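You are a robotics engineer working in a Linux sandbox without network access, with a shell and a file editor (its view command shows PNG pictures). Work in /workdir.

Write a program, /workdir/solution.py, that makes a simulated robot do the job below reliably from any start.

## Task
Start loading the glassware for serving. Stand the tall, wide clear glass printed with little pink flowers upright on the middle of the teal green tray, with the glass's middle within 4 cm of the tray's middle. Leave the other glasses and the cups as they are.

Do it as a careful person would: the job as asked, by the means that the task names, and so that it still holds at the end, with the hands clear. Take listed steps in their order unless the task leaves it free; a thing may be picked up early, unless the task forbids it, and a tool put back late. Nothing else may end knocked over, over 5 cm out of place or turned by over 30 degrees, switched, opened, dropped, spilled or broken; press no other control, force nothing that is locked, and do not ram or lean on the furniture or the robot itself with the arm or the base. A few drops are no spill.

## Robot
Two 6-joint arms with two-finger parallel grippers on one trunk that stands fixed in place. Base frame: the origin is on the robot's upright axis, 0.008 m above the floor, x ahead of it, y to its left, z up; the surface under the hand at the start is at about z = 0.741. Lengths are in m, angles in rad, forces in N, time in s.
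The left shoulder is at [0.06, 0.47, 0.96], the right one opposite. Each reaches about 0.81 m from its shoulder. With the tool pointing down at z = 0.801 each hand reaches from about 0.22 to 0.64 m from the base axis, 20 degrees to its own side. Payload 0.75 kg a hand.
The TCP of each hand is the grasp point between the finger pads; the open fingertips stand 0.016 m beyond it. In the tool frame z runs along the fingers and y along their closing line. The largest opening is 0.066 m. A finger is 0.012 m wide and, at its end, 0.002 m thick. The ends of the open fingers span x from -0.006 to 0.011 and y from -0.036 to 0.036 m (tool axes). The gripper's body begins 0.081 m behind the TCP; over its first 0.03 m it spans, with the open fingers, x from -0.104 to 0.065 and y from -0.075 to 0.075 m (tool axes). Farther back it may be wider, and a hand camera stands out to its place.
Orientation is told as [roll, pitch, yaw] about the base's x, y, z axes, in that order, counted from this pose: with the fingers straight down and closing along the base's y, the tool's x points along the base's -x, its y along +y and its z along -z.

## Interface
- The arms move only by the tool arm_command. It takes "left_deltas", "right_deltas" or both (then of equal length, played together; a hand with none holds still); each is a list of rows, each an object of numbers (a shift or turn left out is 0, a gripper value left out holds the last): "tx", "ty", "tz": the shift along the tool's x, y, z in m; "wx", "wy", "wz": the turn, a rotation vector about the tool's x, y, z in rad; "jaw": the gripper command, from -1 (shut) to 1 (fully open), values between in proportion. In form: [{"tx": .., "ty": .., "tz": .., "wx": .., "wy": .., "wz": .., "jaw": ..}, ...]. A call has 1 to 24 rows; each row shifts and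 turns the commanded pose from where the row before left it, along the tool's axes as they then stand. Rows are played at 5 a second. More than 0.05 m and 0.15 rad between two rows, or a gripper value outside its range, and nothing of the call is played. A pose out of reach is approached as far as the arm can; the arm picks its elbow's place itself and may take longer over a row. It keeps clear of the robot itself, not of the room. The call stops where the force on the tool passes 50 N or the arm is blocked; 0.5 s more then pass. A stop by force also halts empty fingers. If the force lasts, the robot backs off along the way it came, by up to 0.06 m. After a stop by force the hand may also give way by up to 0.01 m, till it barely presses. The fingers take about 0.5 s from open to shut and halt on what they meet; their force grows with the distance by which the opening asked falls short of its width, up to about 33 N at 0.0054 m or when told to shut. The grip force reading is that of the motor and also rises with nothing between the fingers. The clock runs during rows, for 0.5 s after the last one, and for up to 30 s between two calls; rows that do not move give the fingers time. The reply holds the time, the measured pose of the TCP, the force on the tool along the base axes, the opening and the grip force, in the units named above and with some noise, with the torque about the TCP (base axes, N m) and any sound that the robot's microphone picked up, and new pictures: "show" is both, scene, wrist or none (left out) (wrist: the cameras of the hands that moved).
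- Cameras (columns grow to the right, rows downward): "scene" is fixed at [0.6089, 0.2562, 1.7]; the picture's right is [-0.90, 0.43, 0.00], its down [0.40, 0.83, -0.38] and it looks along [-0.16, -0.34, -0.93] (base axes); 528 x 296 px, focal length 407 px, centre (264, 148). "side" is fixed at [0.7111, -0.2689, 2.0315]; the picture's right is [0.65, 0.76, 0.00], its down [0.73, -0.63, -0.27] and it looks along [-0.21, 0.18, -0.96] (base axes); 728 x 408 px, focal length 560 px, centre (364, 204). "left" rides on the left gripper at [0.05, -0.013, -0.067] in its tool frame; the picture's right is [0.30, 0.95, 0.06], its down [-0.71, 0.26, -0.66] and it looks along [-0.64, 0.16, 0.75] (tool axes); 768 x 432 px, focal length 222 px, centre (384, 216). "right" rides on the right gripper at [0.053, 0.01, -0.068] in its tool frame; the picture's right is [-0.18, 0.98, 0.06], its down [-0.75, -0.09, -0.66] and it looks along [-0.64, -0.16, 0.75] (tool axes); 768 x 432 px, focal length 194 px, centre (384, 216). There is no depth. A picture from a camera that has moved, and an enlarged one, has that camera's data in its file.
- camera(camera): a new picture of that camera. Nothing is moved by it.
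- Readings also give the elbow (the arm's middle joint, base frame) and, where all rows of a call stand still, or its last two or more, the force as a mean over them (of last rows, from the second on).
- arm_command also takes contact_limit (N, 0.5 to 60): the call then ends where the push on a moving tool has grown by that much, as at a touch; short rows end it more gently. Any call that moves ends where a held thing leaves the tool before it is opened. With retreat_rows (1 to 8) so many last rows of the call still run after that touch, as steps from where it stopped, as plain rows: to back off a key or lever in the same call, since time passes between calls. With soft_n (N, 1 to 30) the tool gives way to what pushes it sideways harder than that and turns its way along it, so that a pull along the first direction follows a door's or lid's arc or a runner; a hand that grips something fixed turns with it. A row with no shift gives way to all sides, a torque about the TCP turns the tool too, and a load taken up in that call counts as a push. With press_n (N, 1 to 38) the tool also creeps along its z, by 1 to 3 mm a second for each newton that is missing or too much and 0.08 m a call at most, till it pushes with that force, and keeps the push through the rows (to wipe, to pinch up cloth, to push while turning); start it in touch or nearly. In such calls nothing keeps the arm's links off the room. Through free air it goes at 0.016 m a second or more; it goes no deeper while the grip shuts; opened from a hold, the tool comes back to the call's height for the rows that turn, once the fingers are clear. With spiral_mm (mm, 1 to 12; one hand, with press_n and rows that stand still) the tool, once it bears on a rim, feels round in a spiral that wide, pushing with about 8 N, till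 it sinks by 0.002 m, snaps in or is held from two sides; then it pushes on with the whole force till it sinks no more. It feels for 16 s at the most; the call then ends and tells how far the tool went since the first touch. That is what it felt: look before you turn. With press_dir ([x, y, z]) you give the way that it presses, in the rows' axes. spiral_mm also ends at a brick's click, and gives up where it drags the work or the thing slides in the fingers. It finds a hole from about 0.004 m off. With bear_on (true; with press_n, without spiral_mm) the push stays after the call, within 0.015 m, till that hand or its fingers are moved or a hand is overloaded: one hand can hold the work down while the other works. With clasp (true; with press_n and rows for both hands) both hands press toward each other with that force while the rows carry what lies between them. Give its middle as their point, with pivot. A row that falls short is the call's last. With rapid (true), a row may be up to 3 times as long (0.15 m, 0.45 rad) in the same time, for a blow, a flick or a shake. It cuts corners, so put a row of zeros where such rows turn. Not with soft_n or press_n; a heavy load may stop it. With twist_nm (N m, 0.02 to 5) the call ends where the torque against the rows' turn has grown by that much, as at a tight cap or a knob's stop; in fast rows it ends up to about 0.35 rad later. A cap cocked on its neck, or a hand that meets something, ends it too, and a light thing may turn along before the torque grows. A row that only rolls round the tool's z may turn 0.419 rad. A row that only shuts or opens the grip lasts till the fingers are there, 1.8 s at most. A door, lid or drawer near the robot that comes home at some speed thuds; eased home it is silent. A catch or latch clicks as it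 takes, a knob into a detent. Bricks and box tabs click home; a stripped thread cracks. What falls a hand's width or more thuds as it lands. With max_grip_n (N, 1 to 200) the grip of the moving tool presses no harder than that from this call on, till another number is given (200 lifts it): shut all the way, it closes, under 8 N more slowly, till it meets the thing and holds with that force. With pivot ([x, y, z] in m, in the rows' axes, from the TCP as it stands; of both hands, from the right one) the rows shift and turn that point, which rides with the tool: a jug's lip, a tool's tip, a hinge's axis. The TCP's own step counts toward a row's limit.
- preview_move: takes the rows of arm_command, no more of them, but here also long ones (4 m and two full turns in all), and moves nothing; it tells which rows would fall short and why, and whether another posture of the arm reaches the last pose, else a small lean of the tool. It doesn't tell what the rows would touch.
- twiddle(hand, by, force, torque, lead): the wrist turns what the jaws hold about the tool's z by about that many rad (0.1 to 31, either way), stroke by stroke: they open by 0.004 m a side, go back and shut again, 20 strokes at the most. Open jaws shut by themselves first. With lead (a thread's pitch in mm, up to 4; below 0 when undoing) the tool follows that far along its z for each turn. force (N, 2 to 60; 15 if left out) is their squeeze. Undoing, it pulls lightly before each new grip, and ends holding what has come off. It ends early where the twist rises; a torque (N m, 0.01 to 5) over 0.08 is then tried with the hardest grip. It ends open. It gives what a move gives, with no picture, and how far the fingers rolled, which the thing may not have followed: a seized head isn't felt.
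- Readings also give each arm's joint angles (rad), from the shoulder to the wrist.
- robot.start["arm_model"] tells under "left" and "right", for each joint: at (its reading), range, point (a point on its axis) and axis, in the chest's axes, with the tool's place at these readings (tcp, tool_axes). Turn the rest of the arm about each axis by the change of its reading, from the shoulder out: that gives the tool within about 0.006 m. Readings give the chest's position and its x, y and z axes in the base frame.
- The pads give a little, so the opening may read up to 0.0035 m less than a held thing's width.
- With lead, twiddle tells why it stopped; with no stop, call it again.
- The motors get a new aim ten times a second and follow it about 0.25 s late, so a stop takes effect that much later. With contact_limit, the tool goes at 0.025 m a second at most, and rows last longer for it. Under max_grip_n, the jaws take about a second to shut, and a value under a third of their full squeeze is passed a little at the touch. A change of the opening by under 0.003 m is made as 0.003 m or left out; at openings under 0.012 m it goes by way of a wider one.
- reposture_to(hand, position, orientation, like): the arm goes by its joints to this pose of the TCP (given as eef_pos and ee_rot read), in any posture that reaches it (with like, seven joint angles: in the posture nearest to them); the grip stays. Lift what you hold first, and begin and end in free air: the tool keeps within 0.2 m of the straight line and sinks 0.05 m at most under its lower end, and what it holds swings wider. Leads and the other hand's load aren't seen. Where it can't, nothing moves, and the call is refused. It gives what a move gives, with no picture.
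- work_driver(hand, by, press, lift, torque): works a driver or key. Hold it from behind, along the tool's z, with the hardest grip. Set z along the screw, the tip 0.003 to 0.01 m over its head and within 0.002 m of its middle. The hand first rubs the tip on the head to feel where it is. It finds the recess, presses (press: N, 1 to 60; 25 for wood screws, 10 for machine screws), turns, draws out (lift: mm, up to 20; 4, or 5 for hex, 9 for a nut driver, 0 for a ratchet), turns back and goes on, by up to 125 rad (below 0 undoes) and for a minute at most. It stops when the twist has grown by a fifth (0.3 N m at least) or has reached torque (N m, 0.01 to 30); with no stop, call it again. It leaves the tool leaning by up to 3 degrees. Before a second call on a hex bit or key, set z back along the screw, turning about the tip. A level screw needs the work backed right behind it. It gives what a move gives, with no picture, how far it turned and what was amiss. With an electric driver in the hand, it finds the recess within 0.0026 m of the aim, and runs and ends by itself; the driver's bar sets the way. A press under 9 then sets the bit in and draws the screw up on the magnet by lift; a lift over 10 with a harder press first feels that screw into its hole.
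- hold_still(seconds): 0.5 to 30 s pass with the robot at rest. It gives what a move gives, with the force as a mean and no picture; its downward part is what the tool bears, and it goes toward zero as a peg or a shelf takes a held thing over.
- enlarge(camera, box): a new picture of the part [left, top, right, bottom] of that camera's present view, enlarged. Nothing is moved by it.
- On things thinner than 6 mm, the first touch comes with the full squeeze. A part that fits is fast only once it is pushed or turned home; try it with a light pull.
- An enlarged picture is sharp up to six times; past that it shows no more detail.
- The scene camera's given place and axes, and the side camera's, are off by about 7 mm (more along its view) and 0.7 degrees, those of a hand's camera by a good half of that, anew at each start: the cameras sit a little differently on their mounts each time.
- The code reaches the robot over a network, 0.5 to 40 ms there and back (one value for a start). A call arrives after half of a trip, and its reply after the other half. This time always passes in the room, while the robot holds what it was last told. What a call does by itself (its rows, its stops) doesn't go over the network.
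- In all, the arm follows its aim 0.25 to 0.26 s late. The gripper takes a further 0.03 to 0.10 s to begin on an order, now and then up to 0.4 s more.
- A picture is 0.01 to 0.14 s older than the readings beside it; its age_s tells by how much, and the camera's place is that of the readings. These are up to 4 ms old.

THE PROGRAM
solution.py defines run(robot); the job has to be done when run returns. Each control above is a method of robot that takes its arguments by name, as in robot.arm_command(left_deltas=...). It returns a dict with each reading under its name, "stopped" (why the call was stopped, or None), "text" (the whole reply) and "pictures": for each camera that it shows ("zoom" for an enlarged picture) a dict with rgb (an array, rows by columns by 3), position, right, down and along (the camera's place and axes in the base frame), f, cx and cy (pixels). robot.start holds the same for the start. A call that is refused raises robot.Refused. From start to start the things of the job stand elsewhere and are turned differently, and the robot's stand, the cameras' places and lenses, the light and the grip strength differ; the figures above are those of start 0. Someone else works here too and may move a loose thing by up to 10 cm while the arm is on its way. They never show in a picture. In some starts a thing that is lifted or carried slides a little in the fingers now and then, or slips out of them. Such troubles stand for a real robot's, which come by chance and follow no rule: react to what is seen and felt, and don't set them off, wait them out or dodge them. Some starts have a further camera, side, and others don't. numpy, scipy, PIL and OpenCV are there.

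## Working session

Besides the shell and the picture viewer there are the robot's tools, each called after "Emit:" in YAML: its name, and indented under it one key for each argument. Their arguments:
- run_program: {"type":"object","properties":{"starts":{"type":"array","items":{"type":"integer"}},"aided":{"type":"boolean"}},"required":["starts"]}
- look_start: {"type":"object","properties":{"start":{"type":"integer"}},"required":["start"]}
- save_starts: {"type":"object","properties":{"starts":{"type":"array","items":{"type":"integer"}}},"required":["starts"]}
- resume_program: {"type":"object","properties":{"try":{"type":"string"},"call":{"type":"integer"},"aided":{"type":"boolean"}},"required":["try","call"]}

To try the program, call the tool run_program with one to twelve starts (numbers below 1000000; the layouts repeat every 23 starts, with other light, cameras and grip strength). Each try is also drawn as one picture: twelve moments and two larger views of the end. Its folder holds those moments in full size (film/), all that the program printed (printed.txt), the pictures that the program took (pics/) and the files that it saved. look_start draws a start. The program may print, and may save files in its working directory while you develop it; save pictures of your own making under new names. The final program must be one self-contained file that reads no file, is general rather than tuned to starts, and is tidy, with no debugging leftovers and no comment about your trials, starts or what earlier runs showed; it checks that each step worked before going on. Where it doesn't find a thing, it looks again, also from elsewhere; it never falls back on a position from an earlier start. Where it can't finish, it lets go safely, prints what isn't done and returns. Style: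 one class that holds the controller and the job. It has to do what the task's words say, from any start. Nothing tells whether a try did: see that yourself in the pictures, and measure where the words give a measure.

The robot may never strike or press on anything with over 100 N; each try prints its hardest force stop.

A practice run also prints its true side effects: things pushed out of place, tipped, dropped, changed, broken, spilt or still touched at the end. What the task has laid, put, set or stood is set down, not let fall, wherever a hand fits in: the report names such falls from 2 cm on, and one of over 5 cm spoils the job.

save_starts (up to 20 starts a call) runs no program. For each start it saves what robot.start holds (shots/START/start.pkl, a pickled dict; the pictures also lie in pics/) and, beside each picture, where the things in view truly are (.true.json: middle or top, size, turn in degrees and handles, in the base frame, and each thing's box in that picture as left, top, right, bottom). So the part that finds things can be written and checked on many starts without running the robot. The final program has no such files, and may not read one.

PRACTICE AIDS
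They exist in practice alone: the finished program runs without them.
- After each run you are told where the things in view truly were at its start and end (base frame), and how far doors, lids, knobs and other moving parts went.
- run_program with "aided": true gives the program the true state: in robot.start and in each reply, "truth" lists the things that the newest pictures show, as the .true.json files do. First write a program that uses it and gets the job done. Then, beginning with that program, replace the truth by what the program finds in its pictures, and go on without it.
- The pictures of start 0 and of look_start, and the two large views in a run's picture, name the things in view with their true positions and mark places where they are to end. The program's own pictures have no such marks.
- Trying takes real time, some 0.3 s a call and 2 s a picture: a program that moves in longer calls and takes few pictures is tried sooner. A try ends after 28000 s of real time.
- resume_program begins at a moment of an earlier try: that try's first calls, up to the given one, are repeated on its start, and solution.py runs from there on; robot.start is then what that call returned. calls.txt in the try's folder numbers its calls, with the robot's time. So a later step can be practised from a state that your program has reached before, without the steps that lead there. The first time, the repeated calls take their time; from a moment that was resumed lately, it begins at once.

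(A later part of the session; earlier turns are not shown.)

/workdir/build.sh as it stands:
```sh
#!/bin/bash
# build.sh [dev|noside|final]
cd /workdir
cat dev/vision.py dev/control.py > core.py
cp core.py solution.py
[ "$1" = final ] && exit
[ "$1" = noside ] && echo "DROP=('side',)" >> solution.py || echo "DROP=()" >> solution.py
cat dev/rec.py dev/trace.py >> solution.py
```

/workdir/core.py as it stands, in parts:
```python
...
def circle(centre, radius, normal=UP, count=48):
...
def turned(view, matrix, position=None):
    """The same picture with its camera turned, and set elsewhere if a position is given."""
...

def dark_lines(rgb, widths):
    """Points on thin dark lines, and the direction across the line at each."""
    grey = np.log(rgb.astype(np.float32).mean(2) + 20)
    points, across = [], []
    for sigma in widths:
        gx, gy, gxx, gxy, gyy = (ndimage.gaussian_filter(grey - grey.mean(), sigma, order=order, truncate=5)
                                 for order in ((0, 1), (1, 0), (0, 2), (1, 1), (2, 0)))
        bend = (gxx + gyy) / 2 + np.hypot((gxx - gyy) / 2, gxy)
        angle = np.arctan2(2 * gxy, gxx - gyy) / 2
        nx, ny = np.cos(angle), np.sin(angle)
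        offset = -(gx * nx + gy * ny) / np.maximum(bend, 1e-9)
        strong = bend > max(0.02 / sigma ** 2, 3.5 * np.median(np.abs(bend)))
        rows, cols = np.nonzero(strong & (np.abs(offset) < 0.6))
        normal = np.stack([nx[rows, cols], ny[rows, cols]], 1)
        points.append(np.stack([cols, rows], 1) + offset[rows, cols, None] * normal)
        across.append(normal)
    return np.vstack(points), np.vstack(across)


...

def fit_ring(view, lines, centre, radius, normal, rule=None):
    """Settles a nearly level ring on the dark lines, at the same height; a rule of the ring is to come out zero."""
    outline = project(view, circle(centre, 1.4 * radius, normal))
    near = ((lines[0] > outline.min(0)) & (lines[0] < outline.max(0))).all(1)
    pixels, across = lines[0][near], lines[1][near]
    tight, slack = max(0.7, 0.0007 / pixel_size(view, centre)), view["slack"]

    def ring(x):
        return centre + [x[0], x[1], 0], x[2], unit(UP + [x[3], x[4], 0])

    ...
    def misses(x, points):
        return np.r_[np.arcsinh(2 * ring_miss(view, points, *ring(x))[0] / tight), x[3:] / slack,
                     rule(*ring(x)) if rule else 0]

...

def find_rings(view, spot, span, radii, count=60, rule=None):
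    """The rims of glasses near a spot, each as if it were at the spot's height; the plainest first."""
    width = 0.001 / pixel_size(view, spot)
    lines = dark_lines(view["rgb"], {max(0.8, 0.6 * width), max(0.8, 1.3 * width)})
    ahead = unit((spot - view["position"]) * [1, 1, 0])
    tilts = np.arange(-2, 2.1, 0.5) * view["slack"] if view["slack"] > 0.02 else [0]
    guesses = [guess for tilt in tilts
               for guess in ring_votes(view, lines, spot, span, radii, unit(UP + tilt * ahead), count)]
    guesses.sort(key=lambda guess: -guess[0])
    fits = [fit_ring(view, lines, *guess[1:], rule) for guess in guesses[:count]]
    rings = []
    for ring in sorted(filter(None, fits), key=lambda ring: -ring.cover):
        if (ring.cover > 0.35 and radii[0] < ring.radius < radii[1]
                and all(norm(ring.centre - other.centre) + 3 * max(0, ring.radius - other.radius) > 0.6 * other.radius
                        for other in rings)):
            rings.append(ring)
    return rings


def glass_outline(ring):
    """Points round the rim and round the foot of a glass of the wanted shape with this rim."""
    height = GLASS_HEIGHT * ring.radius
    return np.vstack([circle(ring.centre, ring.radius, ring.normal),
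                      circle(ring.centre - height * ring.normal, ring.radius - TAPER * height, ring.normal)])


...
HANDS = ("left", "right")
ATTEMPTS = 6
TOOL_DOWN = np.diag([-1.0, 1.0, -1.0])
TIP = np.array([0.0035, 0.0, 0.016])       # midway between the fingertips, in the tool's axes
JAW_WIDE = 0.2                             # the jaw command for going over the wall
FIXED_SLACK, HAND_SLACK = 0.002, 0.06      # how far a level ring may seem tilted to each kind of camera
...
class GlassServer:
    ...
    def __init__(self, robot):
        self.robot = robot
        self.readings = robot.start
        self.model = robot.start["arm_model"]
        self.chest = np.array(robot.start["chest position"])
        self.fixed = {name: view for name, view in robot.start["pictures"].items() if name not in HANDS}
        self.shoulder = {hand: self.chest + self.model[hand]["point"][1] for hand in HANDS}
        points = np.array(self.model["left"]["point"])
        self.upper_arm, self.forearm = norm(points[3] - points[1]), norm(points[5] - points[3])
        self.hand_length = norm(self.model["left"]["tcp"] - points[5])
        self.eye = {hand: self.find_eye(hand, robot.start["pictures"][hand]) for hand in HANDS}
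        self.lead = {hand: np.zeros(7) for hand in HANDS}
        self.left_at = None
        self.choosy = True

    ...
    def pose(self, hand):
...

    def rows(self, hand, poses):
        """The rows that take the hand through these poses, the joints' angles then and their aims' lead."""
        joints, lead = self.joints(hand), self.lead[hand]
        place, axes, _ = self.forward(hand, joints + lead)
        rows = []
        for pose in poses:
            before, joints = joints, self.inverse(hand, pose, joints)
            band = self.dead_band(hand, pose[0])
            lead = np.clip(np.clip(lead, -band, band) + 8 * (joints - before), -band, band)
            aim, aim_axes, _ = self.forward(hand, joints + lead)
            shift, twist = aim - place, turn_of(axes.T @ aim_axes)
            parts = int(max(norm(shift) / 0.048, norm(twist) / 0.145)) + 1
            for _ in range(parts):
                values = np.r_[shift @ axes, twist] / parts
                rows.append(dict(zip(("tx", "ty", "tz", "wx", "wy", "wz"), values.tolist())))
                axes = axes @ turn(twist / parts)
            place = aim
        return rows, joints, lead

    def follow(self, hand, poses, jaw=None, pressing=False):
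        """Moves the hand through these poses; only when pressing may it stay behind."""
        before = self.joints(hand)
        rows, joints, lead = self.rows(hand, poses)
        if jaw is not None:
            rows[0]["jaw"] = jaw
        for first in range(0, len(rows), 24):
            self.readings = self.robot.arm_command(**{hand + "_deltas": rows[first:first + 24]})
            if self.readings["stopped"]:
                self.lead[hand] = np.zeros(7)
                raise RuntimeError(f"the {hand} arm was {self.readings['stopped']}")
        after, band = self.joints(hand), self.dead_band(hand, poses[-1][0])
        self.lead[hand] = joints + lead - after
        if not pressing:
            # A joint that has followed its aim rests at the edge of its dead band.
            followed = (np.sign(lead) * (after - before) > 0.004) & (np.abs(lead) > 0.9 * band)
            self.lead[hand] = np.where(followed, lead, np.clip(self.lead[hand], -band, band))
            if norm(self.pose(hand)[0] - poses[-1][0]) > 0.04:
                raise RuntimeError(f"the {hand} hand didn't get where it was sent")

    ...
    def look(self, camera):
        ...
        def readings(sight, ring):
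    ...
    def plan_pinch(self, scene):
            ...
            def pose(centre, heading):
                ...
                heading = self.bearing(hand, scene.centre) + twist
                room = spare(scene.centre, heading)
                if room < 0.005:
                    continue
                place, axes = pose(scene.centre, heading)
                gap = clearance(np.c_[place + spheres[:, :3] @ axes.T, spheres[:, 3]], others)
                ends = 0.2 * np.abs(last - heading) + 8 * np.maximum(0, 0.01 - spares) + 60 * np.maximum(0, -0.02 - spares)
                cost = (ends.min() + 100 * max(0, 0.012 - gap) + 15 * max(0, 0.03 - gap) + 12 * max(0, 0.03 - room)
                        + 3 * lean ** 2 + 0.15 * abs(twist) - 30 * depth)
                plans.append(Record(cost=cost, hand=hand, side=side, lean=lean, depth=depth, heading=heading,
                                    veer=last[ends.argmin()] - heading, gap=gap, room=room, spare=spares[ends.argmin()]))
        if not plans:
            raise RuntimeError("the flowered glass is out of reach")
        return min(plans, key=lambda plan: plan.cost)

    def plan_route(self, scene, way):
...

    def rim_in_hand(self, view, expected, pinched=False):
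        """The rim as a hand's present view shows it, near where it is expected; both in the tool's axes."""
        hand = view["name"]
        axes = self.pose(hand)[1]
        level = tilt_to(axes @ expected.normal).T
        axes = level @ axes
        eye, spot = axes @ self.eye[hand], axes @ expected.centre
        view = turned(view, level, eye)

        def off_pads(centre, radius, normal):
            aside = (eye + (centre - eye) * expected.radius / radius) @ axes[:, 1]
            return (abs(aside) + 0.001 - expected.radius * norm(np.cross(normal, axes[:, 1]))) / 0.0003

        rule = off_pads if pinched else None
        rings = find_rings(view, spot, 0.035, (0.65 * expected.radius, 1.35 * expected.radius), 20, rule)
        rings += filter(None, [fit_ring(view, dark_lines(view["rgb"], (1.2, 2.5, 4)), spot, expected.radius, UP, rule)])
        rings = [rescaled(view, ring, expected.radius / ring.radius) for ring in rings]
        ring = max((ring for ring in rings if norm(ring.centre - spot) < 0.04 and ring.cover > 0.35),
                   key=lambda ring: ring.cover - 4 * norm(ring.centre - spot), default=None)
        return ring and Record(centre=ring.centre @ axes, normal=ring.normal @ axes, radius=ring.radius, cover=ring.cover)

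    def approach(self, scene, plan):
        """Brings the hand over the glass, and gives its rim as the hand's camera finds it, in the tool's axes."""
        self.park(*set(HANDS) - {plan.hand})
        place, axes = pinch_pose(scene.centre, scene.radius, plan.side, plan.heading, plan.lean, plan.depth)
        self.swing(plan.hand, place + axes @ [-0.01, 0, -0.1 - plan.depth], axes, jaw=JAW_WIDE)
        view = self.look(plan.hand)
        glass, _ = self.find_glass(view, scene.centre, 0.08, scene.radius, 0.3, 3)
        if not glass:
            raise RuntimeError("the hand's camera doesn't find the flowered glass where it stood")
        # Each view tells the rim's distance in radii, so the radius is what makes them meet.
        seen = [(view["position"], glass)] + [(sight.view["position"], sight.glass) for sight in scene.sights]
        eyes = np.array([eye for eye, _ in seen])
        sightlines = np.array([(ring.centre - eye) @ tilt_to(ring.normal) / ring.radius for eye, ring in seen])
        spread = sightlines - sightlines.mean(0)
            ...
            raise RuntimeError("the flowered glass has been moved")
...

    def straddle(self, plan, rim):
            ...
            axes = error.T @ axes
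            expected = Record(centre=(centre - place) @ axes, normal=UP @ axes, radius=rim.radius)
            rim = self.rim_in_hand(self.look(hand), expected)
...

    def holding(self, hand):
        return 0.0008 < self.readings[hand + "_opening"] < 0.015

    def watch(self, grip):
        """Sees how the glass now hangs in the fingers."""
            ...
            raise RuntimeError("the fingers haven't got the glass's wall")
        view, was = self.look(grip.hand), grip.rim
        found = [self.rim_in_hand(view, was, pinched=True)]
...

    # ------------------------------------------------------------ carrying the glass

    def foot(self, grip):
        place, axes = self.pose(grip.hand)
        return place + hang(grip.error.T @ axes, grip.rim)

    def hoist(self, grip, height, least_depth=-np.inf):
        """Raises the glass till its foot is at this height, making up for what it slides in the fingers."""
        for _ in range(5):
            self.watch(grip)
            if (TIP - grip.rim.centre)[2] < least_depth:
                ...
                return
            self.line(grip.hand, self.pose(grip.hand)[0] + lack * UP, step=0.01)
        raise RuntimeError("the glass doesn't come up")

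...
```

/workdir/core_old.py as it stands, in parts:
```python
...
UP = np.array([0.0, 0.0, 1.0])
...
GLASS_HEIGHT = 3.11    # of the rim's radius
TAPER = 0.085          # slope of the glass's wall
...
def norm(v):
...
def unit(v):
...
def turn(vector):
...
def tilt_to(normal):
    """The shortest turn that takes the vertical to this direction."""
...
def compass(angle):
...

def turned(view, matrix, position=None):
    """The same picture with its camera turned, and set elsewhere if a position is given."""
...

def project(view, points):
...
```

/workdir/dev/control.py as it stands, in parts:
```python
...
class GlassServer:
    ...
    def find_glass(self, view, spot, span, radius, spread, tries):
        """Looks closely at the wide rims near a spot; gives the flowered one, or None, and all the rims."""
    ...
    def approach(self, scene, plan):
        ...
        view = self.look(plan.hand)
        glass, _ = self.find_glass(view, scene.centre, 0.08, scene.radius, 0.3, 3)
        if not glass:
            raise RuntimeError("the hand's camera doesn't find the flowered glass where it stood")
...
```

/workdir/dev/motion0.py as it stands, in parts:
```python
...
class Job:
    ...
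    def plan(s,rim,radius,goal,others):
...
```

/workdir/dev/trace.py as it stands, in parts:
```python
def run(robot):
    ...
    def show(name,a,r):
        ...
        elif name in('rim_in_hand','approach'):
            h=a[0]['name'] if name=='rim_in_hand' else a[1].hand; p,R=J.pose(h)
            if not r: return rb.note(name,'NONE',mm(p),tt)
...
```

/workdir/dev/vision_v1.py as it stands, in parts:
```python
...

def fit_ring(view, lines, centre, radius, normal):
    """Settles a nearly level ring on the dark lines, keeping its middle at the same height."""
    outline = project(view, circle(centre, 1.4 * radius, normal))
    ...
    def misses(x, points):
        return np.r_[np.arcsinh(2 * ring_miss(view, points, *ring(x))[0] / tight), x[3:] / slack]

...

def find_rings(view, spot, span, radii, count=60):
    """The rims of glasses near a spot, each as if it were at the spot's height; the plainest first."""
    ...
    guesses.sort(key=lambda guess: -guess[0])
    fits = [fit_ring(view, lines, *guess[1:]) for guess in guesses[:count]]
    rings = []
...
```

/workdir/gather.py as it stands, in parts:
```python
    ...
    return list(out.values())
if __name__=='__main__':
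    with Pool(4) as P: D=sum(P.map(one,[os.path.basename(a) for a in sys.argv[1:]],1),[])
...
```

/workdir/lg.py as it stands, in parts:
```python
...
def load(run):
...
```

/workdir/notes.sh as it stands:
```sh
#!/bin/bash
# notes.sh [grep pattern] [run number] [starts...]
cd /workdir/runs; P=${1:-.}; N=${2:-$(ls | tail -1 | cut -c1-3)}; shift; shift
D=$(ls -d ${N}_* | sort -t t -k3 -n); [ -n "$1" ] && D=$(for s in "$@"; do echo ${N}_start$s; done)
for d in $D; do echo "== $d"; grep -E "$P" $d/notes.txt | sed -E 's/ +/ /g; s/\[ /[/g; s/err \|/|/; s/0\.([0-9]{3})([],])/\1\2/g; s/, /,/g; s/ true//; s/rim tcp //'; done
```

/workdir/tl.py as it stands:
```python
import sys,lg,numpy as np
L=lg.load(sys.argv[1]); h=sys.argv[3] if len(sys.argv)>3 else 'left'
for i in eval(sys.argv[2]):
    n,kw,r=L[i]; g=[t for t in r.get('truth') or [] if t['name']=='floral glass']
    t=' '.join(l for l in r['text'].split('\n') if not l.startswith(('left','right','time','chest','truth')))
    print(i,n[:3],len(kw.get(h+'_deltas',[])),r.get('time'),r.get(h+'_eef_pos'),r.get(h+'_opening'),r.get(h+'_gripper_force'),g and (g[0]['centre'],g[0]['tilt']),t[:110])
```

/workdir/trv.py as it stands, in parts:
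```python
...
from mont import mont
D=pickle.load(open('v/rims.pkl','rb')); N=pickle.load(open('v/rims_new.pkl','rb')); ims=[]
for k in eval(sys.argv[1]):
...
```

View /workdir/v/a.png

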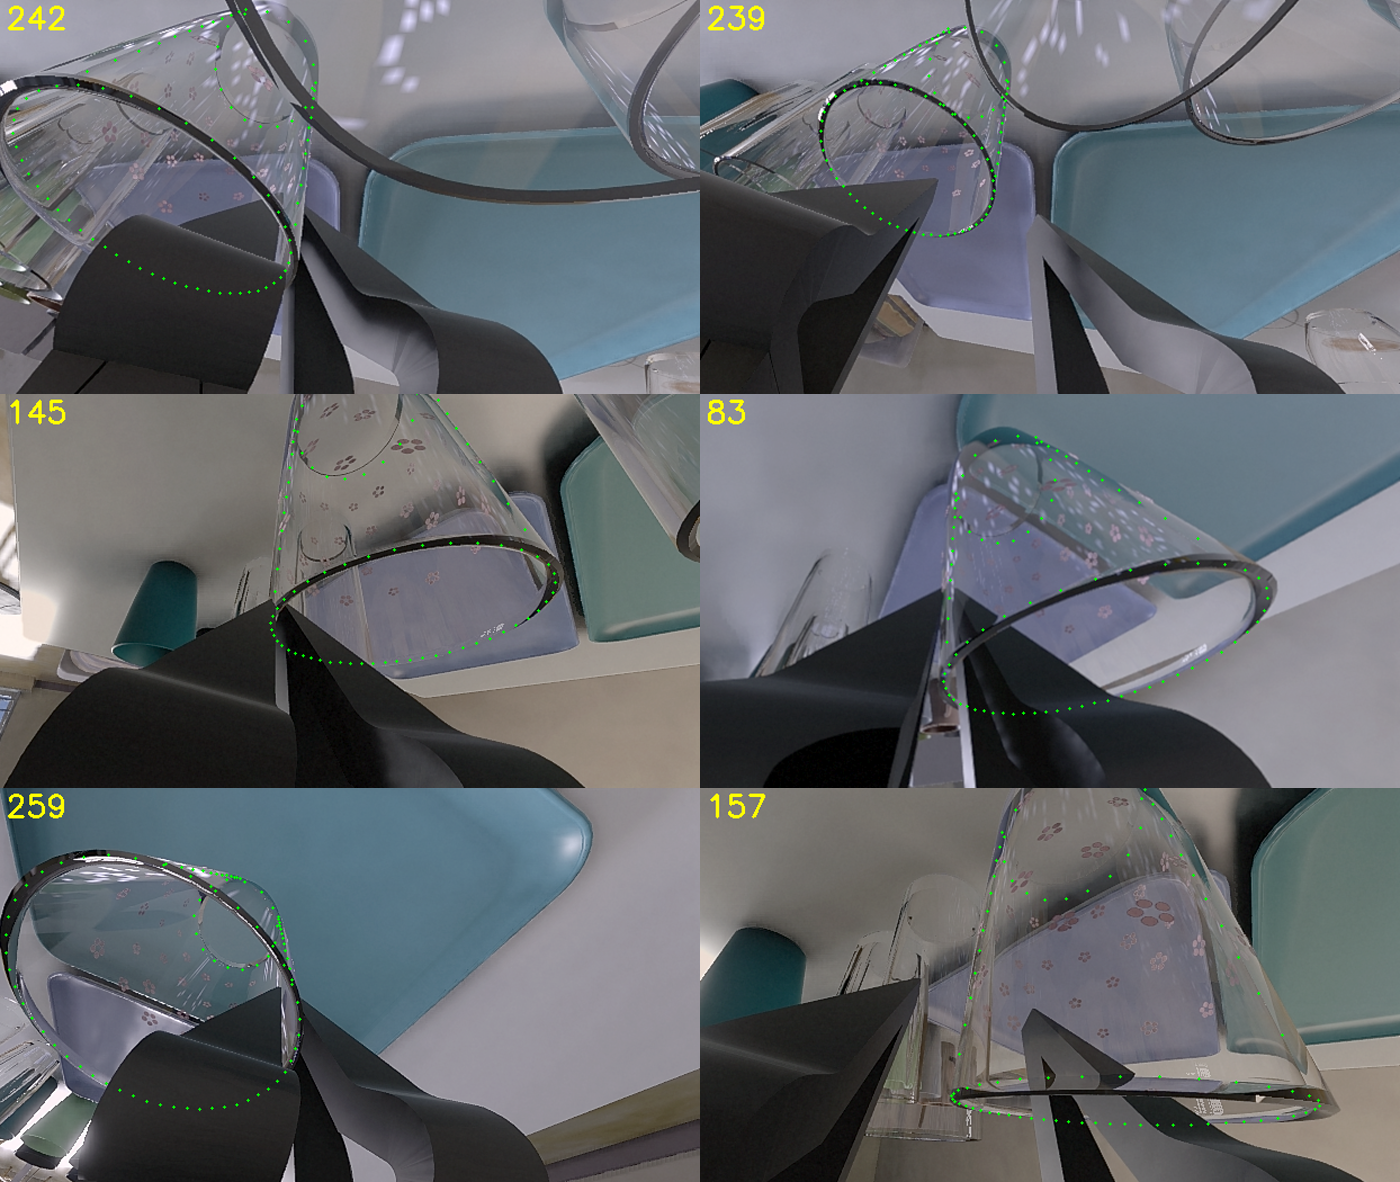

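```bash
cd /workdir && cat > trk.py <<'E'
from core_old import *
import sys
P=dict(sides=16,gain=0.08,prior=0.004,out=0.0012,sgain=0.04,last=0.0008,sw=1.0,snap=1)
def glass_strokes(radius, eyes):
    """A glass's rim and flanks as each of these eyes sees them: points and directions, in the axes of its rim."""
    n=P['sides']//2
    aside = np.arccos(np.minimum((radius + TAPER * eyes[:, 2]) / norm(eyes[:, :2]), 1))
    flanks = compass(np.arctan2(eyes[:, 1:2], eyes[:, :1]) + aside[:, None] * np.repeat([-1, 1], n))
    down = -GLASS_HEIGHT * radius * (UP + TAPER * flanks)
    rim = compass(np.zeros((len(eyes), 1)) + np.arange(48) * np.pi / 24)
    return (np.hstack([radius * rim, (radius + P['out']) * flanks + np.tile(np.linspace(0.1, 0.9, n), 2)[:, None] * down]),
            np.hstack([np.cross(UP, rim), unit(down)]))

def track_rim(view, was, spread):
    grey = np.log(view["rgb"].astype(np.float32).mean(2) + 20)
    widths = 1.5 ** np.arange(6)
    slopes = np.stack([[width ** sum(order) * ndimage.gaussian_filter(grey - grey.mean(), width, order=order, truncate=5)
                        for width in widths] for order in ((0, 1), (1, 0), (0, 2), (1, 1), (2, 0))], -1).astype(np.float32)
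    slopes[:, [0, -1]] = slopes[:, :, [0, -1]] = 0
    pivot = was.centre * [1, 0, 1]

    def moved(guesses):
        turns = turn(np.c_[guesses[:, 3:], np.zeros(len(guesses))])
        return pivot + guesses[:, :3] + turns @ (was.centre - pivot), turns @ tilt_to(was.normal)

    def cover(guesses, width):
        centres, axes = moved(guesses)
        strokes = glass_strokes(was.radius, ((view["position"] - centres)[:, None] @ axes)[:, 0])
        points, ways = (part @ axes.transpose(0, 2, 1) for part in strokes)
        points += centres[:, None]
        image = project(view, points)
        u, v = unit(project(view, points + 0.001 * ways) - image).transpose(2, 0, 1)
        col, row = np.clip(np.rint(image), 0, np.array(grey.shape[::-1]) - 1).astype(int).transpose(2, 0, 1)
        layer = np.searchsorted(1.22 * widths[:-1], width * view["f"] / norm(points - view["position"]))
        gx, gy, gxx, gxy, gyy = slopes[layer, row, col].transpose(2, 0, 1)
        step = np.abs(gx * v - gy * u)
        line = gxx * v * v - 2 * gxy * u * v + gyy * u * u - step
        edge = step - 2 * np.abs(gx * u + gy * v)
        return (np.tanh(np.maximum(line[:, :48], 0) / P['gain']).sum(1) + P['sw']*np.tanh(np.maximum(edge[:, 48:], 0) / P['sgain']).sum(1)) / 48

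    dice = np.random.default_rng(0)
    guesses = dice.normal(size=(12000, 5)) * spread * dice.uniform(0.3, 1.4, (12000, 1))
    for width, jitter in zip(np.geomspace(0.002, P['last'], 6), np.geomspace(0.0014, 0.0003, 6)):
        covers = cover(guesses, width)
        order = np.argsort(P['prior'] * (norm(guesses / spread) ** 2 + (np.minimum(guesses[:, 2], 0) / 0.004) ** 2) - covers)
        best, share = guesses[order[:1]], covers[order[0]]
        guesses = guesses[order[:50]].repeat(40, 0) + dice.normal(size=(2000, 5)) * [1, 0.7, 1, 9, 12] * jitter
    (centre,), (axes,) = moved(best)
    return Record(centre=centre, normal=axes[:, 2], radius=was.radius, cover=share)
FREE=(0.004,0.004,0.004,0.03,0.03); HELD=(0.008,0.001,0.015,0.03,0.2)
def evaluate(D,out,verbose=False):
    E=[];ref=None
    for k,(d,r) in enumerate(zip(D,out)):
        if not r or not d['true'] or k in(63,99,138,158,163,168): continue
        if not d['pinched'] and d['old']['centre'][2]>0.02:
            o=d['old']; err=tilt_to(d['R']@o['normal']); ref=d['p']+err.T@d['R']@(o['centre']-GLASS_HEIGHT/2*o['radius']*o['normal'])-d['true']['centre']
        n=err.T@d['R']@r['normal']
        m=d['p']+err.T@d['R']@r['centre']-GLASS_HEIGHT/2*r['radius']*(n if d['pinched'] else UP)-d['true']['centre']-ref
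        E.append([k,d['pinched'],1e3*norm(m[:2]),1e3*abs(m[2]),abs(np.degrees(np.arccos(min(1,n[2])))-d['true']['tilt'])])
    E=np.array(E); s=''
    for p in (0,1): e=E[E[:,1]==p]; s+=f" | rms {np.sqrt((e[:,2:]**2).mean(0)).round(1)} max {e[:,2:].max(0).round(0)} at {e[e[:,2:].argmax(0),0].astype(int)}"
    return s
def job(ch):
    P.update(ch); out=[]
    for k,d in enumerate(D):
        e=Record(**(out[-1] if d['pinched'] else d['exp']))
        if d['pinched'] and P['snap']:
            s=np.sign(e.centre[1]); e.centre=e.centre*[1,0,1]+[0,s*(e.radius-0.001),0]; e.normal=unit(unit(e.normal*[1,0,1])+[0,s*TAPER,0])
        out.append(vars(track_rim(d['view'],e,HELD if d['pinched'] else FREE)))
    if not ch: pickle.dump(out,open('v/rims_new.pkl','wb'))
    c=np.array([r['cover'] for r in out]); bad=[63,99,138]
    H=[(np.sign(r['centre'][1])*r['normal'][1],1e3*(abs(r['centre'][1])-r['radius'])) for r,d in zip(out,D) if d['pinched']]
    print(ch,evaluate(D,out),'\n   moved',c[bad].round(2),'least',np.sort(np.delete(c,bad))[:4].round(2),np.mean(H,0).round(3),np.std(H,0).round(3),flush=True)
if __name__=='__main__':
    import pickle,time
    from multiprocessing import Pool
    D=pickle.load(open('v/rims.pkl','rb'))
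    print('old',evaluate(D,[d['old'] for d in D]))
    with Pool(2,maxtasksperchild=1) as pool: pool.map(job,eval(sys.argv[1]),1)
E
time OMP_NUM_THREADS=1 python3 trk.py "[{},dict(sw=0),dict(gain=0.16),dict(sw=2)]"
```

```text
old  | rms [2.  0.8 1.2] max [12.  3.  5.] at [162 156 156] | rms [3.8 2.3 2. ] max [14. 16. 11.] at [145 145 145]
{'sw': 0}  | rms [1.5 1.1 1.6] max [9. 6. 8.] at [157 157 167] | rms [3.4 1.6 1.4] max [10.  5.  5.] at [113 197 195] 
   moved [0.14 0.14 0.14] least [0.26 0.26 0.26 0.28] [ 0.085 -1.685] [0.025 0.777]
{}  | rms [1.7 1.2 1.6] max [10.  7.  8.] at [167 167 167] | rms [6.3 5.5 5.5] max [29. 32. 31.] at [120 122 122] 
   moved [0.17 0.3  0.24] least [0.43 0.44 0.44 0.46] [ 0.081 -1.462] [0.022 1.   ]
{'gain': 0.16}  | rms [1.8 1.2 1.6] max [10.  7.  8.] at [157 167 167] | rms [6.3 5.8 5.6] max [28. 30. 30.] at [120 122 122] 
   moved [0.12 0.28 0.18] least [0.39 0.39 0.4  0.4 ] [ 0.081 -1.449] [0.018 0.973]
{'sw': 2}  | rms [1.4 0.9 1.4] max [9. 6. 7.] at [157 157 157] | rms [25.6  8.9 19.4] max [105.  34.  58.] at [ 85 249 199] 
   moved [0.21 0.5  0.33] least [0.63 0.64 0.66 0.67] [ 0.077 -1.381] [0.024 1.096]
real	5m3.369s
user	9m18.274s
sys	0m38.749s
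```

```bash
cd /workdir && cp dev/vision.py dev/vision_v2.py && cp dev/control.py dev/control_v2.py && python3 - <<'E'
def sub(s,a,b):
    assert s.count(a)==1,(s.count(a),a); return s.replace(a,b)
def between(s,a,b,new):
    i=s.index(a); j=s.index(b,i); return s[:i]+new+s[j:]
v=open('dev/vision.py').read()
v=sub(v,'''def fit_ring(view, lines, centre, radius, normal, rule=None):
    """Settles a nearly level ring on the dark lines, at the same height; a rule of the ring is to come out zero."""''','''def fit_ring(view, lines, centre, radius, normal):
    """Settles a nearly level ring on the dark lines, at the same height."""''')
v=sub(v,''' / tight), x[3:] / slack,
                     rule(*ring(x)) if rule else 0]''',''' / tight), x[3:] / slack]''')
v=sub(v,'count=60, rule=None):','count=60):')
v=sub(v,'*guess[1:], rule)','*guess[1:])')
v=sub(v,'''def glass_outline(ring):''','''def track_ring(view, was, spread):
    """Finds a rim of known size again in a hand's view, all in the tool's axes.

    `spread` is how far it may have shifted along x, y and z, and turned about x and y round the fingers.
    """
    grey = np.log(view["rgb"].astype(np.float32).mean(2) + 20)
    blurs = 1.5 ** np.arange(6)
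    slopes = np.array([np.dstack(derivatives(grey, blur)) * np.float32(blur ** np.array([1, 1, 2, 2, 2]))
                       for blur in blurs])
    slopes[:, [0, -1]] = slopes[:, :, [0, -1]] = 0
    pivot = was.centre * [1, 0, 1]
    outline = circle(was.centre - pivot, was.radius, was.normal)

    def turns(guesses):
        return turn(np.c_[guesses[:, 3:], np.zeros(len(guesses))])

    def cover(guesses, width):
        points = pivot + guesses[:, None, :3] + outline @ turns(guesses).transpose(0, 2, 1)
        image = project(view, points)
        u, v = unit(np.roll(image, -1, 1) - np.roll(image, 1, 1)).transpose(2, 0, 1)
        col, row = np.clip(np.rint(image), 0, np.array(grey.shape[::-1]) - 1).astype(int).transpose(2, 0, 1)
        layer = np.searchsorted(1.22 * blurs[:-1], width * view["f"] / norm(points - view["position"]))
        gx, gy, gxx, gxy, gyy = slopes[layer, row, col].transpose(2, 0, 1)
        darkness = gxx * v * v - 2 * gxy * u * v + gyy * u * u - np.abs(gx * v - gy * u)
        return np.tanh(np.maximum(darkness, 0) / 0.08).mean(1)

    dice = np.random.default_rng(0)
    guesses = dice.normal(size=(20000, 5)) * spread * dice.uniform(0.3, 1.4, (20000, 1))
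    for width, jitter in zip(np.geomspace(0.002, 0.0008, 6), np.geomspace(0.0014, 0.0003, 6)):
        covers = cover(guesses, width)
        unlikely = norm(guesses / spread) ** 2 + (np.minimum(guesses[:, 2], 0) / 0.004) ** 2
        order = np.argsort(0.004 * unlikely - covers)
        best = guesses[order[:50]]
        guesses = best.repeat(40, 0) + dice.normal(size=(2000, 5)) * [1, 0.7, 1, 9, 12] * jitter
    return Record(centre=pivot + best[0, :3] + turns(best)[0] @ (was.centre - pivot),
                  normal=turns(best)[0] @ was.normal, radius=was.radius, cover=covers[order[0]])


def glass_outline(ring):''')
v=sub(v,'''def dark_lines(rgb, widths):''','''def derivatives(grey, blur):
    """A blurred picture's derivatives by x, y, xx, xy and yy."""
    return [ndimage.gaussian_filter(grey - grey.mean(), blur, order=order, truncate=5)
            for order in ((0, 1), (1, 0), (0, 2), (1, 1), (2, 0))]


def dark_lines(rgb, widths):''')
v=between(v,'        gx, gy, gxx, gxy, gyy = (ndimage','        bend =','        gx, gy, gxx, gxy, gyy = derivatives(grey, sigma)\n')
open('dev/vision.py','w').write(v)

c=open('dev/control.py').read()
c=sub(c,'ATTEMPTS = 6','ATTEMPTS = 8')
c=sub(c,'''        self.left_at = None
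''','''        self.plans_tried = []
        self.left_at = None
''')
c=sub(c,'def rows(self, hand, poses):','def rows(self, hand, poses, stride):')
c=sub(c,'norm(shift) / 0.048,','norm(shift) / stride,')
c=between(c,'    def follow(self','        after, band =','''    def follow(self, hand, poses, jaw=None, pressing=False, stride=0.048):
        """Moves the hand through these poses, in rows no longer than `stride`; only when pressing may it stay behind."""
        before = self.joints(hand)
        rows, joints, lead = self.rows(hand, poses, stride)
        if jaw is not None:
            rows[0]["jaw"] = jaw
        for first in range(0, len(rows), 24):
            self.readings = self.robot.arm_command(**{hand + "_deltas": rows[first:first + 24]})
            stopped = self.readings["stopped"]
            if stopped:
                self.lead[hand] = np.zeros(7)
                if "force" not in stopped or self.joints(hand)[3] > 0.9 or stride <= CREEP:
                    raise RuntimeError(f"the {hand} arm was {stopped}")
                # With the elbow nearly straight, the joints' friction alone can read as a great force.
                reached = np.argmin([norm(pose[0] - self.pose(hand)[0]) for pose in poses])
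                return self.follow(hand, poses[reached:], jaw, pressing, CREEP)
''')
c=sub(c,'''JAW_WIDE = 0.2 ''','''CREEP = 0.004                              # the length of the slowest rows
JAW_WIDE = 0.2 ''')
c=sub(c,'''                        + 3 * lean ** 2 + 0.15 * abs(twist) - 30 * depth)
''','''                        + 3 * lean ** 2 + 0.15 * abs(twist) - 30 * depth
                        + 0.03 * self.plans_tried.count((hand, side, lean)) ** 3)
''')
c=sub(c,'''        return min(plans, key=lambda plan: plan.cost)
''','''        plan = min(plans, key=lambda plan: plan.cost)
        self.plans_tried.append((plan.hand, plan.side, plan.lean))
        return plan
''')
c=between(c,'    def rim_in_hand(','    def approach(','''    def rim_in_hand(self, hand, expected, spread):
        """The rim as the hand's camera now shows it, near where it is expected; both in the tool's axes."""
        return track_ring(turned(self.look(hand), self.pose(hand)[1].T, self.eye[hand]), expected, spread)

''')
c=between(c,'            expected = Record(centre=(centre - place)','    def holding(','''            rim = expected = Record(centre=(centre - place) @ axes, normal=UP @ axes, radius=rim.radius)
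            # Seen nearly edge-on, the rim tells less than the arm's readings do.
            if (self.eye[hand] - rim.centre) @ rim.normal > 0.03:
                rim = self.rim_in_hand(hand, expected, (0.004, 0.004, 0.004, 0.03, 0.03))
                if rim.cover < 0.22 or norm(rim.centre - expected.centre) > 0.012:
                    raise RuntimeError("the glass's rim isn't where it was")

''')
c=between(c,'        view, was = self.look(grip.hand), grip.rim','    # ------------------------------------------------------------ carrying','''        # With its wall between the pads, the glass can only slide along them and swing about their line.
        rim, aside = grip.rim, np.sign(grip.rim.centre) * [0, 1, 0]
        was = Record(centre=rim.centre * [1, 0, 1] + (rim.radius - 0.0015) * aside, radius=rim.radius,
                     normal=unit(unit(rim.normal * [1, 0, 1]) + TAPER * aside))
        rim = self.rim_in_hand(grip.hand, was, (0.008, 0.001, 0.015, 0.03, 0.2))
        grip.rim = rim if rim.cover > 0.2 else was

''')
c=sub(c,'''        for _ in range(5):
            self.watch(grip)''','''        place, axes = self.pose(grip.hand)
        for _ in range(5):
            self.watch(grip)''')
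c=sub(c,'''            self.line(grip.hand, self.pose(grip.hand)[0] + lack * UP, step=0.01)
''','''            place[2] = self.pose(grip.hand)[0][2] + lack
            self.line(grip.hand, place, axes, step=0.006, stride=0.0065)
''')
open('dev/control.py','w').write(c)
t=open('dev/trace.py').read()
t=sub(t,"h=a[0]['name'] if name=='rim_in_hand'","h=a[0] if name=='rim_in_hand'")
open('dev/trace.py','w').write(t)
E
./build.sh dev; cat > trk2.py <<'E'
import pickle,time,numpy as np,core,trk
from core import *
D=pickle.load(open('v/rims.pkl','rb')); out=[]; t=time.time(); F=[]
for k,d in enumerate(D):
    e=Record(**(out[-1] if d['pinched'] else d['exp']))
    if d['pinched']:
        s=np.sign(e.centre[1]); e.centre=e.centre*[1,0,1]+[0,s*(e.radius-0.0015),0]; e.normal=unit(unit(e.normal*[1,0,1])+[0,s*TAPER,0]); r=track_ring(d['view'],e,trk.HELD)
    elif (d['view']['position']-e.centre)@e.normal>0.03: r=track_ring(d['view'],e,trk.FREE); F.append((round(float(r.cover),2),k))
    else: r=e; r.cover=1
    out.append(vars(r))
print(trk.evaluate(D,out),(time.time()-t)/len(D)); print(sorted(F)[:12]); print(sorted((round(float(r['cover']),2),k) for k,(r,d) in enumerate(zip(out,D)) if d['pinched'])[:8])
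E
OMP_NUM_THREADS=1 python3 trk2.py
```

```text
 | rms [1.1 0.7 0.9] max [4. 3. 2.] at [167 157 202] | rms [3.5 1.7 1.4] max [10.  6.  5.] at [111  59 195] 0.40120071303235355
[(0.14, 63), (0.14, 99), (0.15, 138), (0.42, 33), (0.43, 191), (0.44, 77), (0.45, 10), (0.45, 171), (0.46, 177), (0.47, 67), (0.47, 103), (0.48, 3)]
[(0.23, 58), (0.23, 59), (0.27, 62), (0.27, 153), (0.28, 38), (0.28, 152), (0.3, 36), (0.3, 144)]
```

```bash
cd /workdir && ./notes.sh 'survey|plan|RAISED|STOPPED|route|done' 011 14 19 26 | cut -c1-190;  ./notes.sh 'survey|plan|RAISED|STOPPED|route|done' 010 1 | cut -c1-190
```

```text
== 011_start14
[8] survey [0.409 -0.025 0.86 ] r 0.0426 way [0.253 0.185 -0. ] [('side',1.0,1.0,10),('scene',1.0,1.0,8)] | [402,-029,794] tilt 0 ([727,861],0.0435)
[8] plan left 1 [15. -65. -2.] {'depth': 36,'gap': 24,'room': 36,'spare': -16}
[20] let_go done [347 -7 1004] 39.9 
[29] survey [0.316 -0.038 0.86 ] r 0.0426 way [0.346 0.199 -0. ] [('side',1.0,1.0,None),('scene',1.0,1.0,17)] | [308,-043,794] tilt 0 ([727,861],0.0435)
[29] plan left 1 [15. -63. -4.] {'depth': 36,'gap': 55,'room': 62,'spare': -16}
[47] route mid [-3 -48 0] lift 46
[66] carry done [619 157 888] 104.1 [342 203 48]
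[76] set_down done [623 153 845] 113.5 [349 198 5]
[79] let_go done [602 175 966] 119.2 
[85] survey [0.674 0.161 861] r 0.0430 way [-0.012 0. -0. ] [('scene',1.0,1.0,19),('side',1.0,1.0,24)] | [668,158,798] tilt 0 ([731,866],0.0435)
== 011_start19
[8] survey [0.386 -0.098 881] r 0.0437 way [0.229 0.189 -0. ] [('side',1.0,1.0,14),('scene',0.68,1.0,17)] | [383,-096,809] tilt 0 ([741,877],0.044)
[8] plan left -1 [25. -60. 46.] {'depth': 36,'gap': 17,'room': 7,'spare': 6}
[25] route mid [2 2 0] lift 46
[27] STOPPED stopped in row 7 (left hand): the held thing left the tool; the commanded pose is now the measured one
[27] carry RAISED the left arm was stopped in row 7 (left hand): the held thing left the tool; the commanded pose is now the measured one
[30] let_go done [400 -36 1012] 51.2 
[36] survey [0.385 -0.098 881] r 0.0437 way [0.23 0.189 -0. ] [('side',1.0,1.0,15),('scene',0.68,1.0,16)] | [383,-095,809] tilt 0 ([741,877],0.044)
[36] plan left -1 [25. -60. 46.] {'depth': 36,'gap': 16,'room': 7,'spare': 6}
[53] route mid [2 2 0] lift 46
[70] carry done [631 133 907] 113.6 [229 184 45]
[78] set_down done [634 132 869] 121.3 [235 182 6]
[81] let_go done [592 153 989] 126.8 
[86] survey [0.631 0.092 883] r 0.0441 way [-0.015 -0.001 -0. ] [('scene',0.68,0.9,None),('side',1.0,1.0,32)] | [626,095,813] tilt 0 ([745,882],0.044)
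== 011_start26
[6] survey [0.373 0.18 765] r 0.0366 way [0.053 0.273 -0. ] [('side',1.0,1.0,13),('scene',0.82,0.87,14)] | [378,175,704] tilt 0 ([646,761],0.037)
[6] plan left -1 [0. -43. 0.] {'depth': 36,'gap': 32,'room': 151,'spare': 181}
[11] approach RAISED the hand's camera doesn't find the flowered glass where it stood
[16] survey [0.373 0.18 765] r 0.0366 way [0.053 0.273 -0. ] [('side',1.0,1.0,13),('scene',0.83,0.87,14)] | [378,175,704] tilt 0 ([646,761],0.037)
[16] plan left -1 [0. -43. 0.] {'depth': 36,'gap': 32,'room': 151,'spare': 181}
[32] route mid [7 -31 0] lift 44
[45] carry done [449 472 778] 69.6 [50 272 40]
[55] set_down done [453 472 742] 79.0 [56 271 4]
[58] let_go done [453 483 858] 85.0 
[63] survey [0.428 0.452 765] r 0.0369 way [-0.002 0.001 -0. ] [('side',1.0,1.0,19),('scene',0.83,0.82,16)] | [429,448,707] tilt 0 ([0.65,764],0.037)
== 010_start1
[9] survey [0.392 -0.06 791] r 0.0380 way [0.219 0.167 -0. ] [('side',1.0,1.0,14),('scene',1.0,0.92,26)] | [393,-061,727] tilt 0 ([667,787],0.0385)
[9] plan left 1 [15. -78. -5.] {'depth': 36,'gap': 16,'room': 27,'spare': 1}
[27] route mid [-18 -20 0] lift 44
[31] STOPPED stopped in row 4 (left hand): the held thing left the tool; the commanded pose is now the measured one
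[31] carry RAISED the left arm was stopped in row 4 (left hand): the held thing left the tool; the commanded pose is now the measured one
[34] let_go done [339 -54 948] 59.9 
[41] survey [0.339 -0.082 791] r 0.0380 way [0.273 0.189 -0. ] [('side',1.0,1.0,10),('scene',1.0,0.87,28)] | [339,-082,727] tilt 0 ([667,787],0.0385)
[41] plan left 1 [15. -73. -0.] {'depth': 36,'gap': 31,'room': 27,'spare': 0}
[59] route mid [-27 -35 0] lift 44
[76] carry done [579 83 817] 118.2 [274 183 47]
[84] set_down done [584 80 771] 127.6 [281 179 1]
[87] let_go done [564 104 896] 133.8 
[94] survey [0.622 0.098 792] r 0.0382 way [-0.01 0.01 -0. ] [('side',1.0,1.0,7),('scene',0.98,0.93,27)] | [623,096,0.73] tilt 0 ([0.67,0.79],0.0385)
```

```bash
cd /workdir && python3 tl.py 010_start1 "range(28,40)" | cut -c1-200; python3 lg.py 011_start26 "[8,9,10,11,18,19]" 2
```

```text
28 cam 0 None None None None ([0.395, -0.063, 0.727], 0) taken
29 arm 7 50.8 [0.3548, -0.0736, 0.8046] 0.0024 31.2 ([0.392, -0.06, 0.746], 2) 
30 cam 0 None None None None ([0.392, -0.06, 0.746], 2) taken
31 arm 4 53.7 [0.3559, -0.0766, 0.8346] 0.0 23.9 ([0.339, -0.084, 0.728], 2) stopped in row 4 (left hand): the held thing left the tool; the commanded pose is now the measured one
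32 arm 7 56.4 [0.3564, -0.0768, 0.8347] 0.0399 0.1 ([0.339, -0.082, 0.727], 0) 
33 arm 8 58.6 [0.3481, -0.0666, 0.8882] 0.0399 0.1 ([0.339, -0.082, 0.727], 0) 
34 arm 4 59.9 [0.3386, -0.0538, 0.9477] 0.0399 0.0 ([0.339, -0.082, 0.727], 0) 
35 arm 24 65.3 [0.3876, 0.4722, 1.032] 0.0399 0.1 ([0.339, -0.082, 0.727], 0) 
36 arm 15 68.8 [0.2294, 0.5726, 1.073] 0.0399 0.0 ([0.339, -0.082, 0.727], 0) 
37 cam 0 None None None None ([0.339, -0.082, 0.727], 0) taken
38 cam 0 None None None None ([0.339, -0.082, 0.727], 0) taken
39 enl 0 None None None None ([0.339, -0.082, 0.727], 0) 2.90 times; it has an f, cx and cy of its own
```

View /workdir/v/a.png

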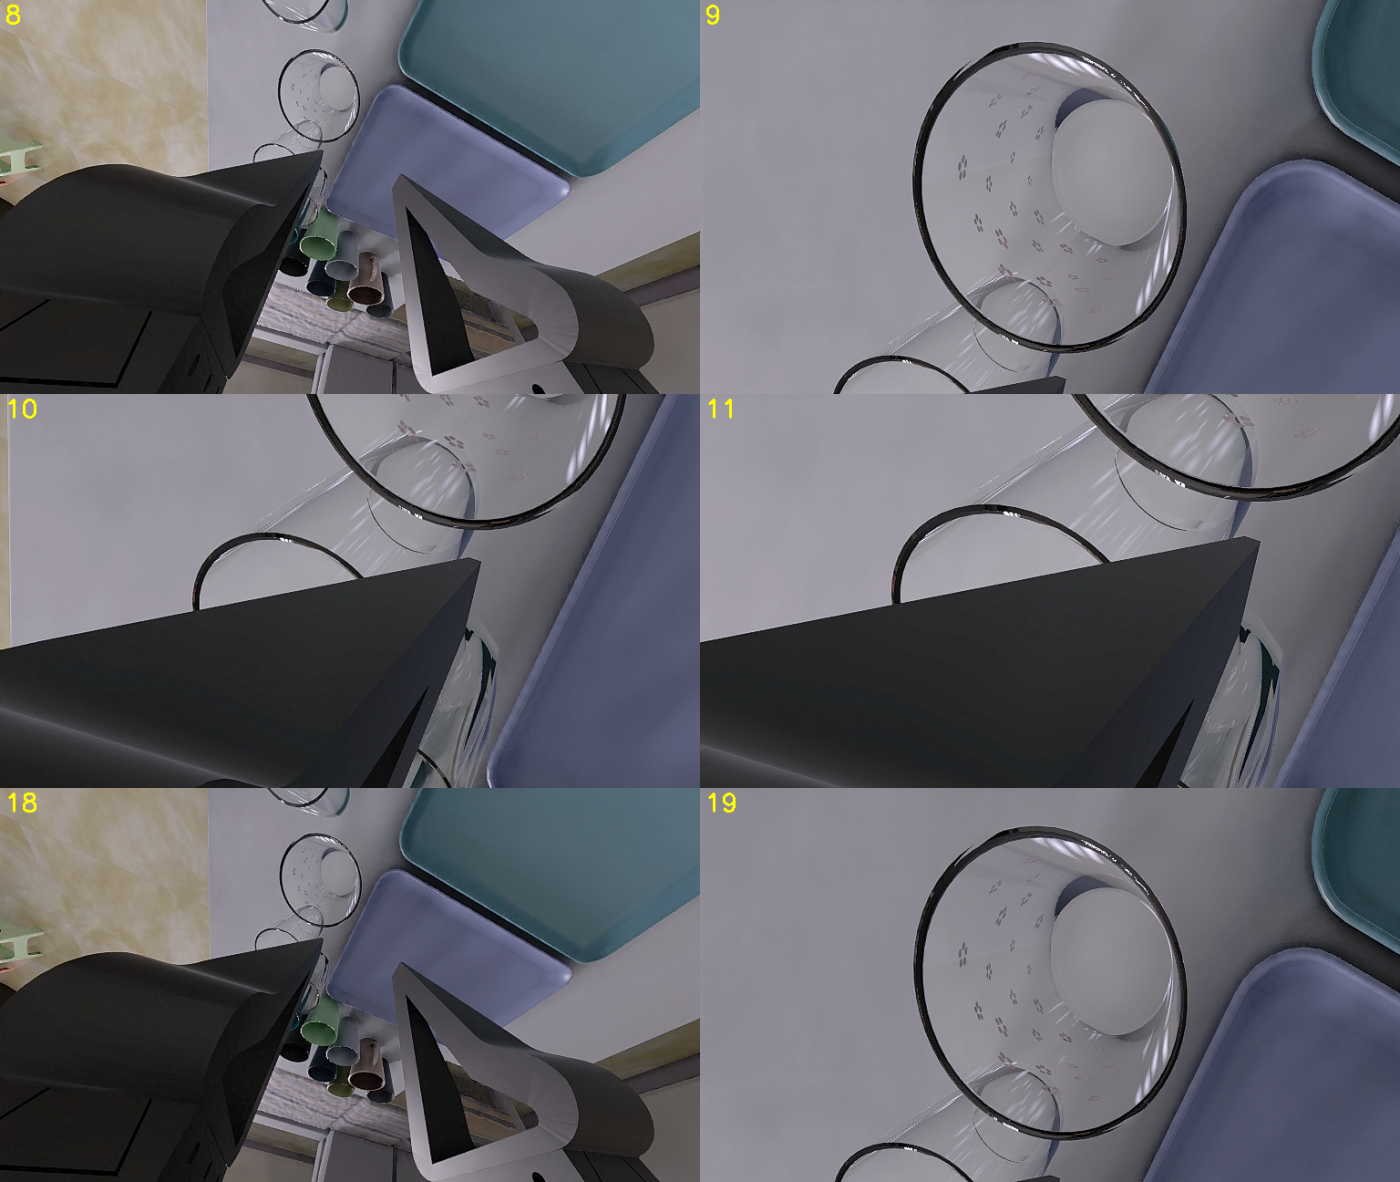

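```bash
cd /workdir && cat > ed.py <<'E'
def sub(s,a,b):
    assert s.count(a)==1,(s.count(a),a); return s.replace(a,b)
def between(s,a,b,new):
    i=s.index(a); j=s.index(b,i); return s[:i]+new+s[j:]
E
python3 - <<'E'
from ed import *
c=open('dev/control.py').read()
if 'glass, _ = self.find_glass' in c:
    c=sub(c,'''        glass, _ = self.find_glass(view, scene.centre, 0.08, scene.radius, 0.3, 3)
''','''        glass, rings = self.find_glass(view, scene.centre, 0.08, scene.radius, 0.3, 2)
        # From straight above the flowers may be too faint to count; then the rim's size and place have to tell.
        glass = glass or next((ring for ring in rings if ring.cover > 0.6 and norm(ring.centre - scene.centre) < 0.04
                               and abs(ring.radius / scene.radius - 1) < 0.15), None)
''')
    open('dev/control.py','w').write(c)
E
./build.sh dev; grep -n "CREEP\|too faint" solution.py; python3 -c "import solution"
```

```text
379:CREEP = 0.004                              # the length of the slowest rows
568:                if "force" not in stopped or self.joints(hand)[3] > 0.9 or stride <= CREEP:
572:                return self.follow(hand, poses[reached:], jaw, pressing, CREEP)
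871:        # From straight above the flowers may be too faint to count; then the rim's size and place have to tell.
```

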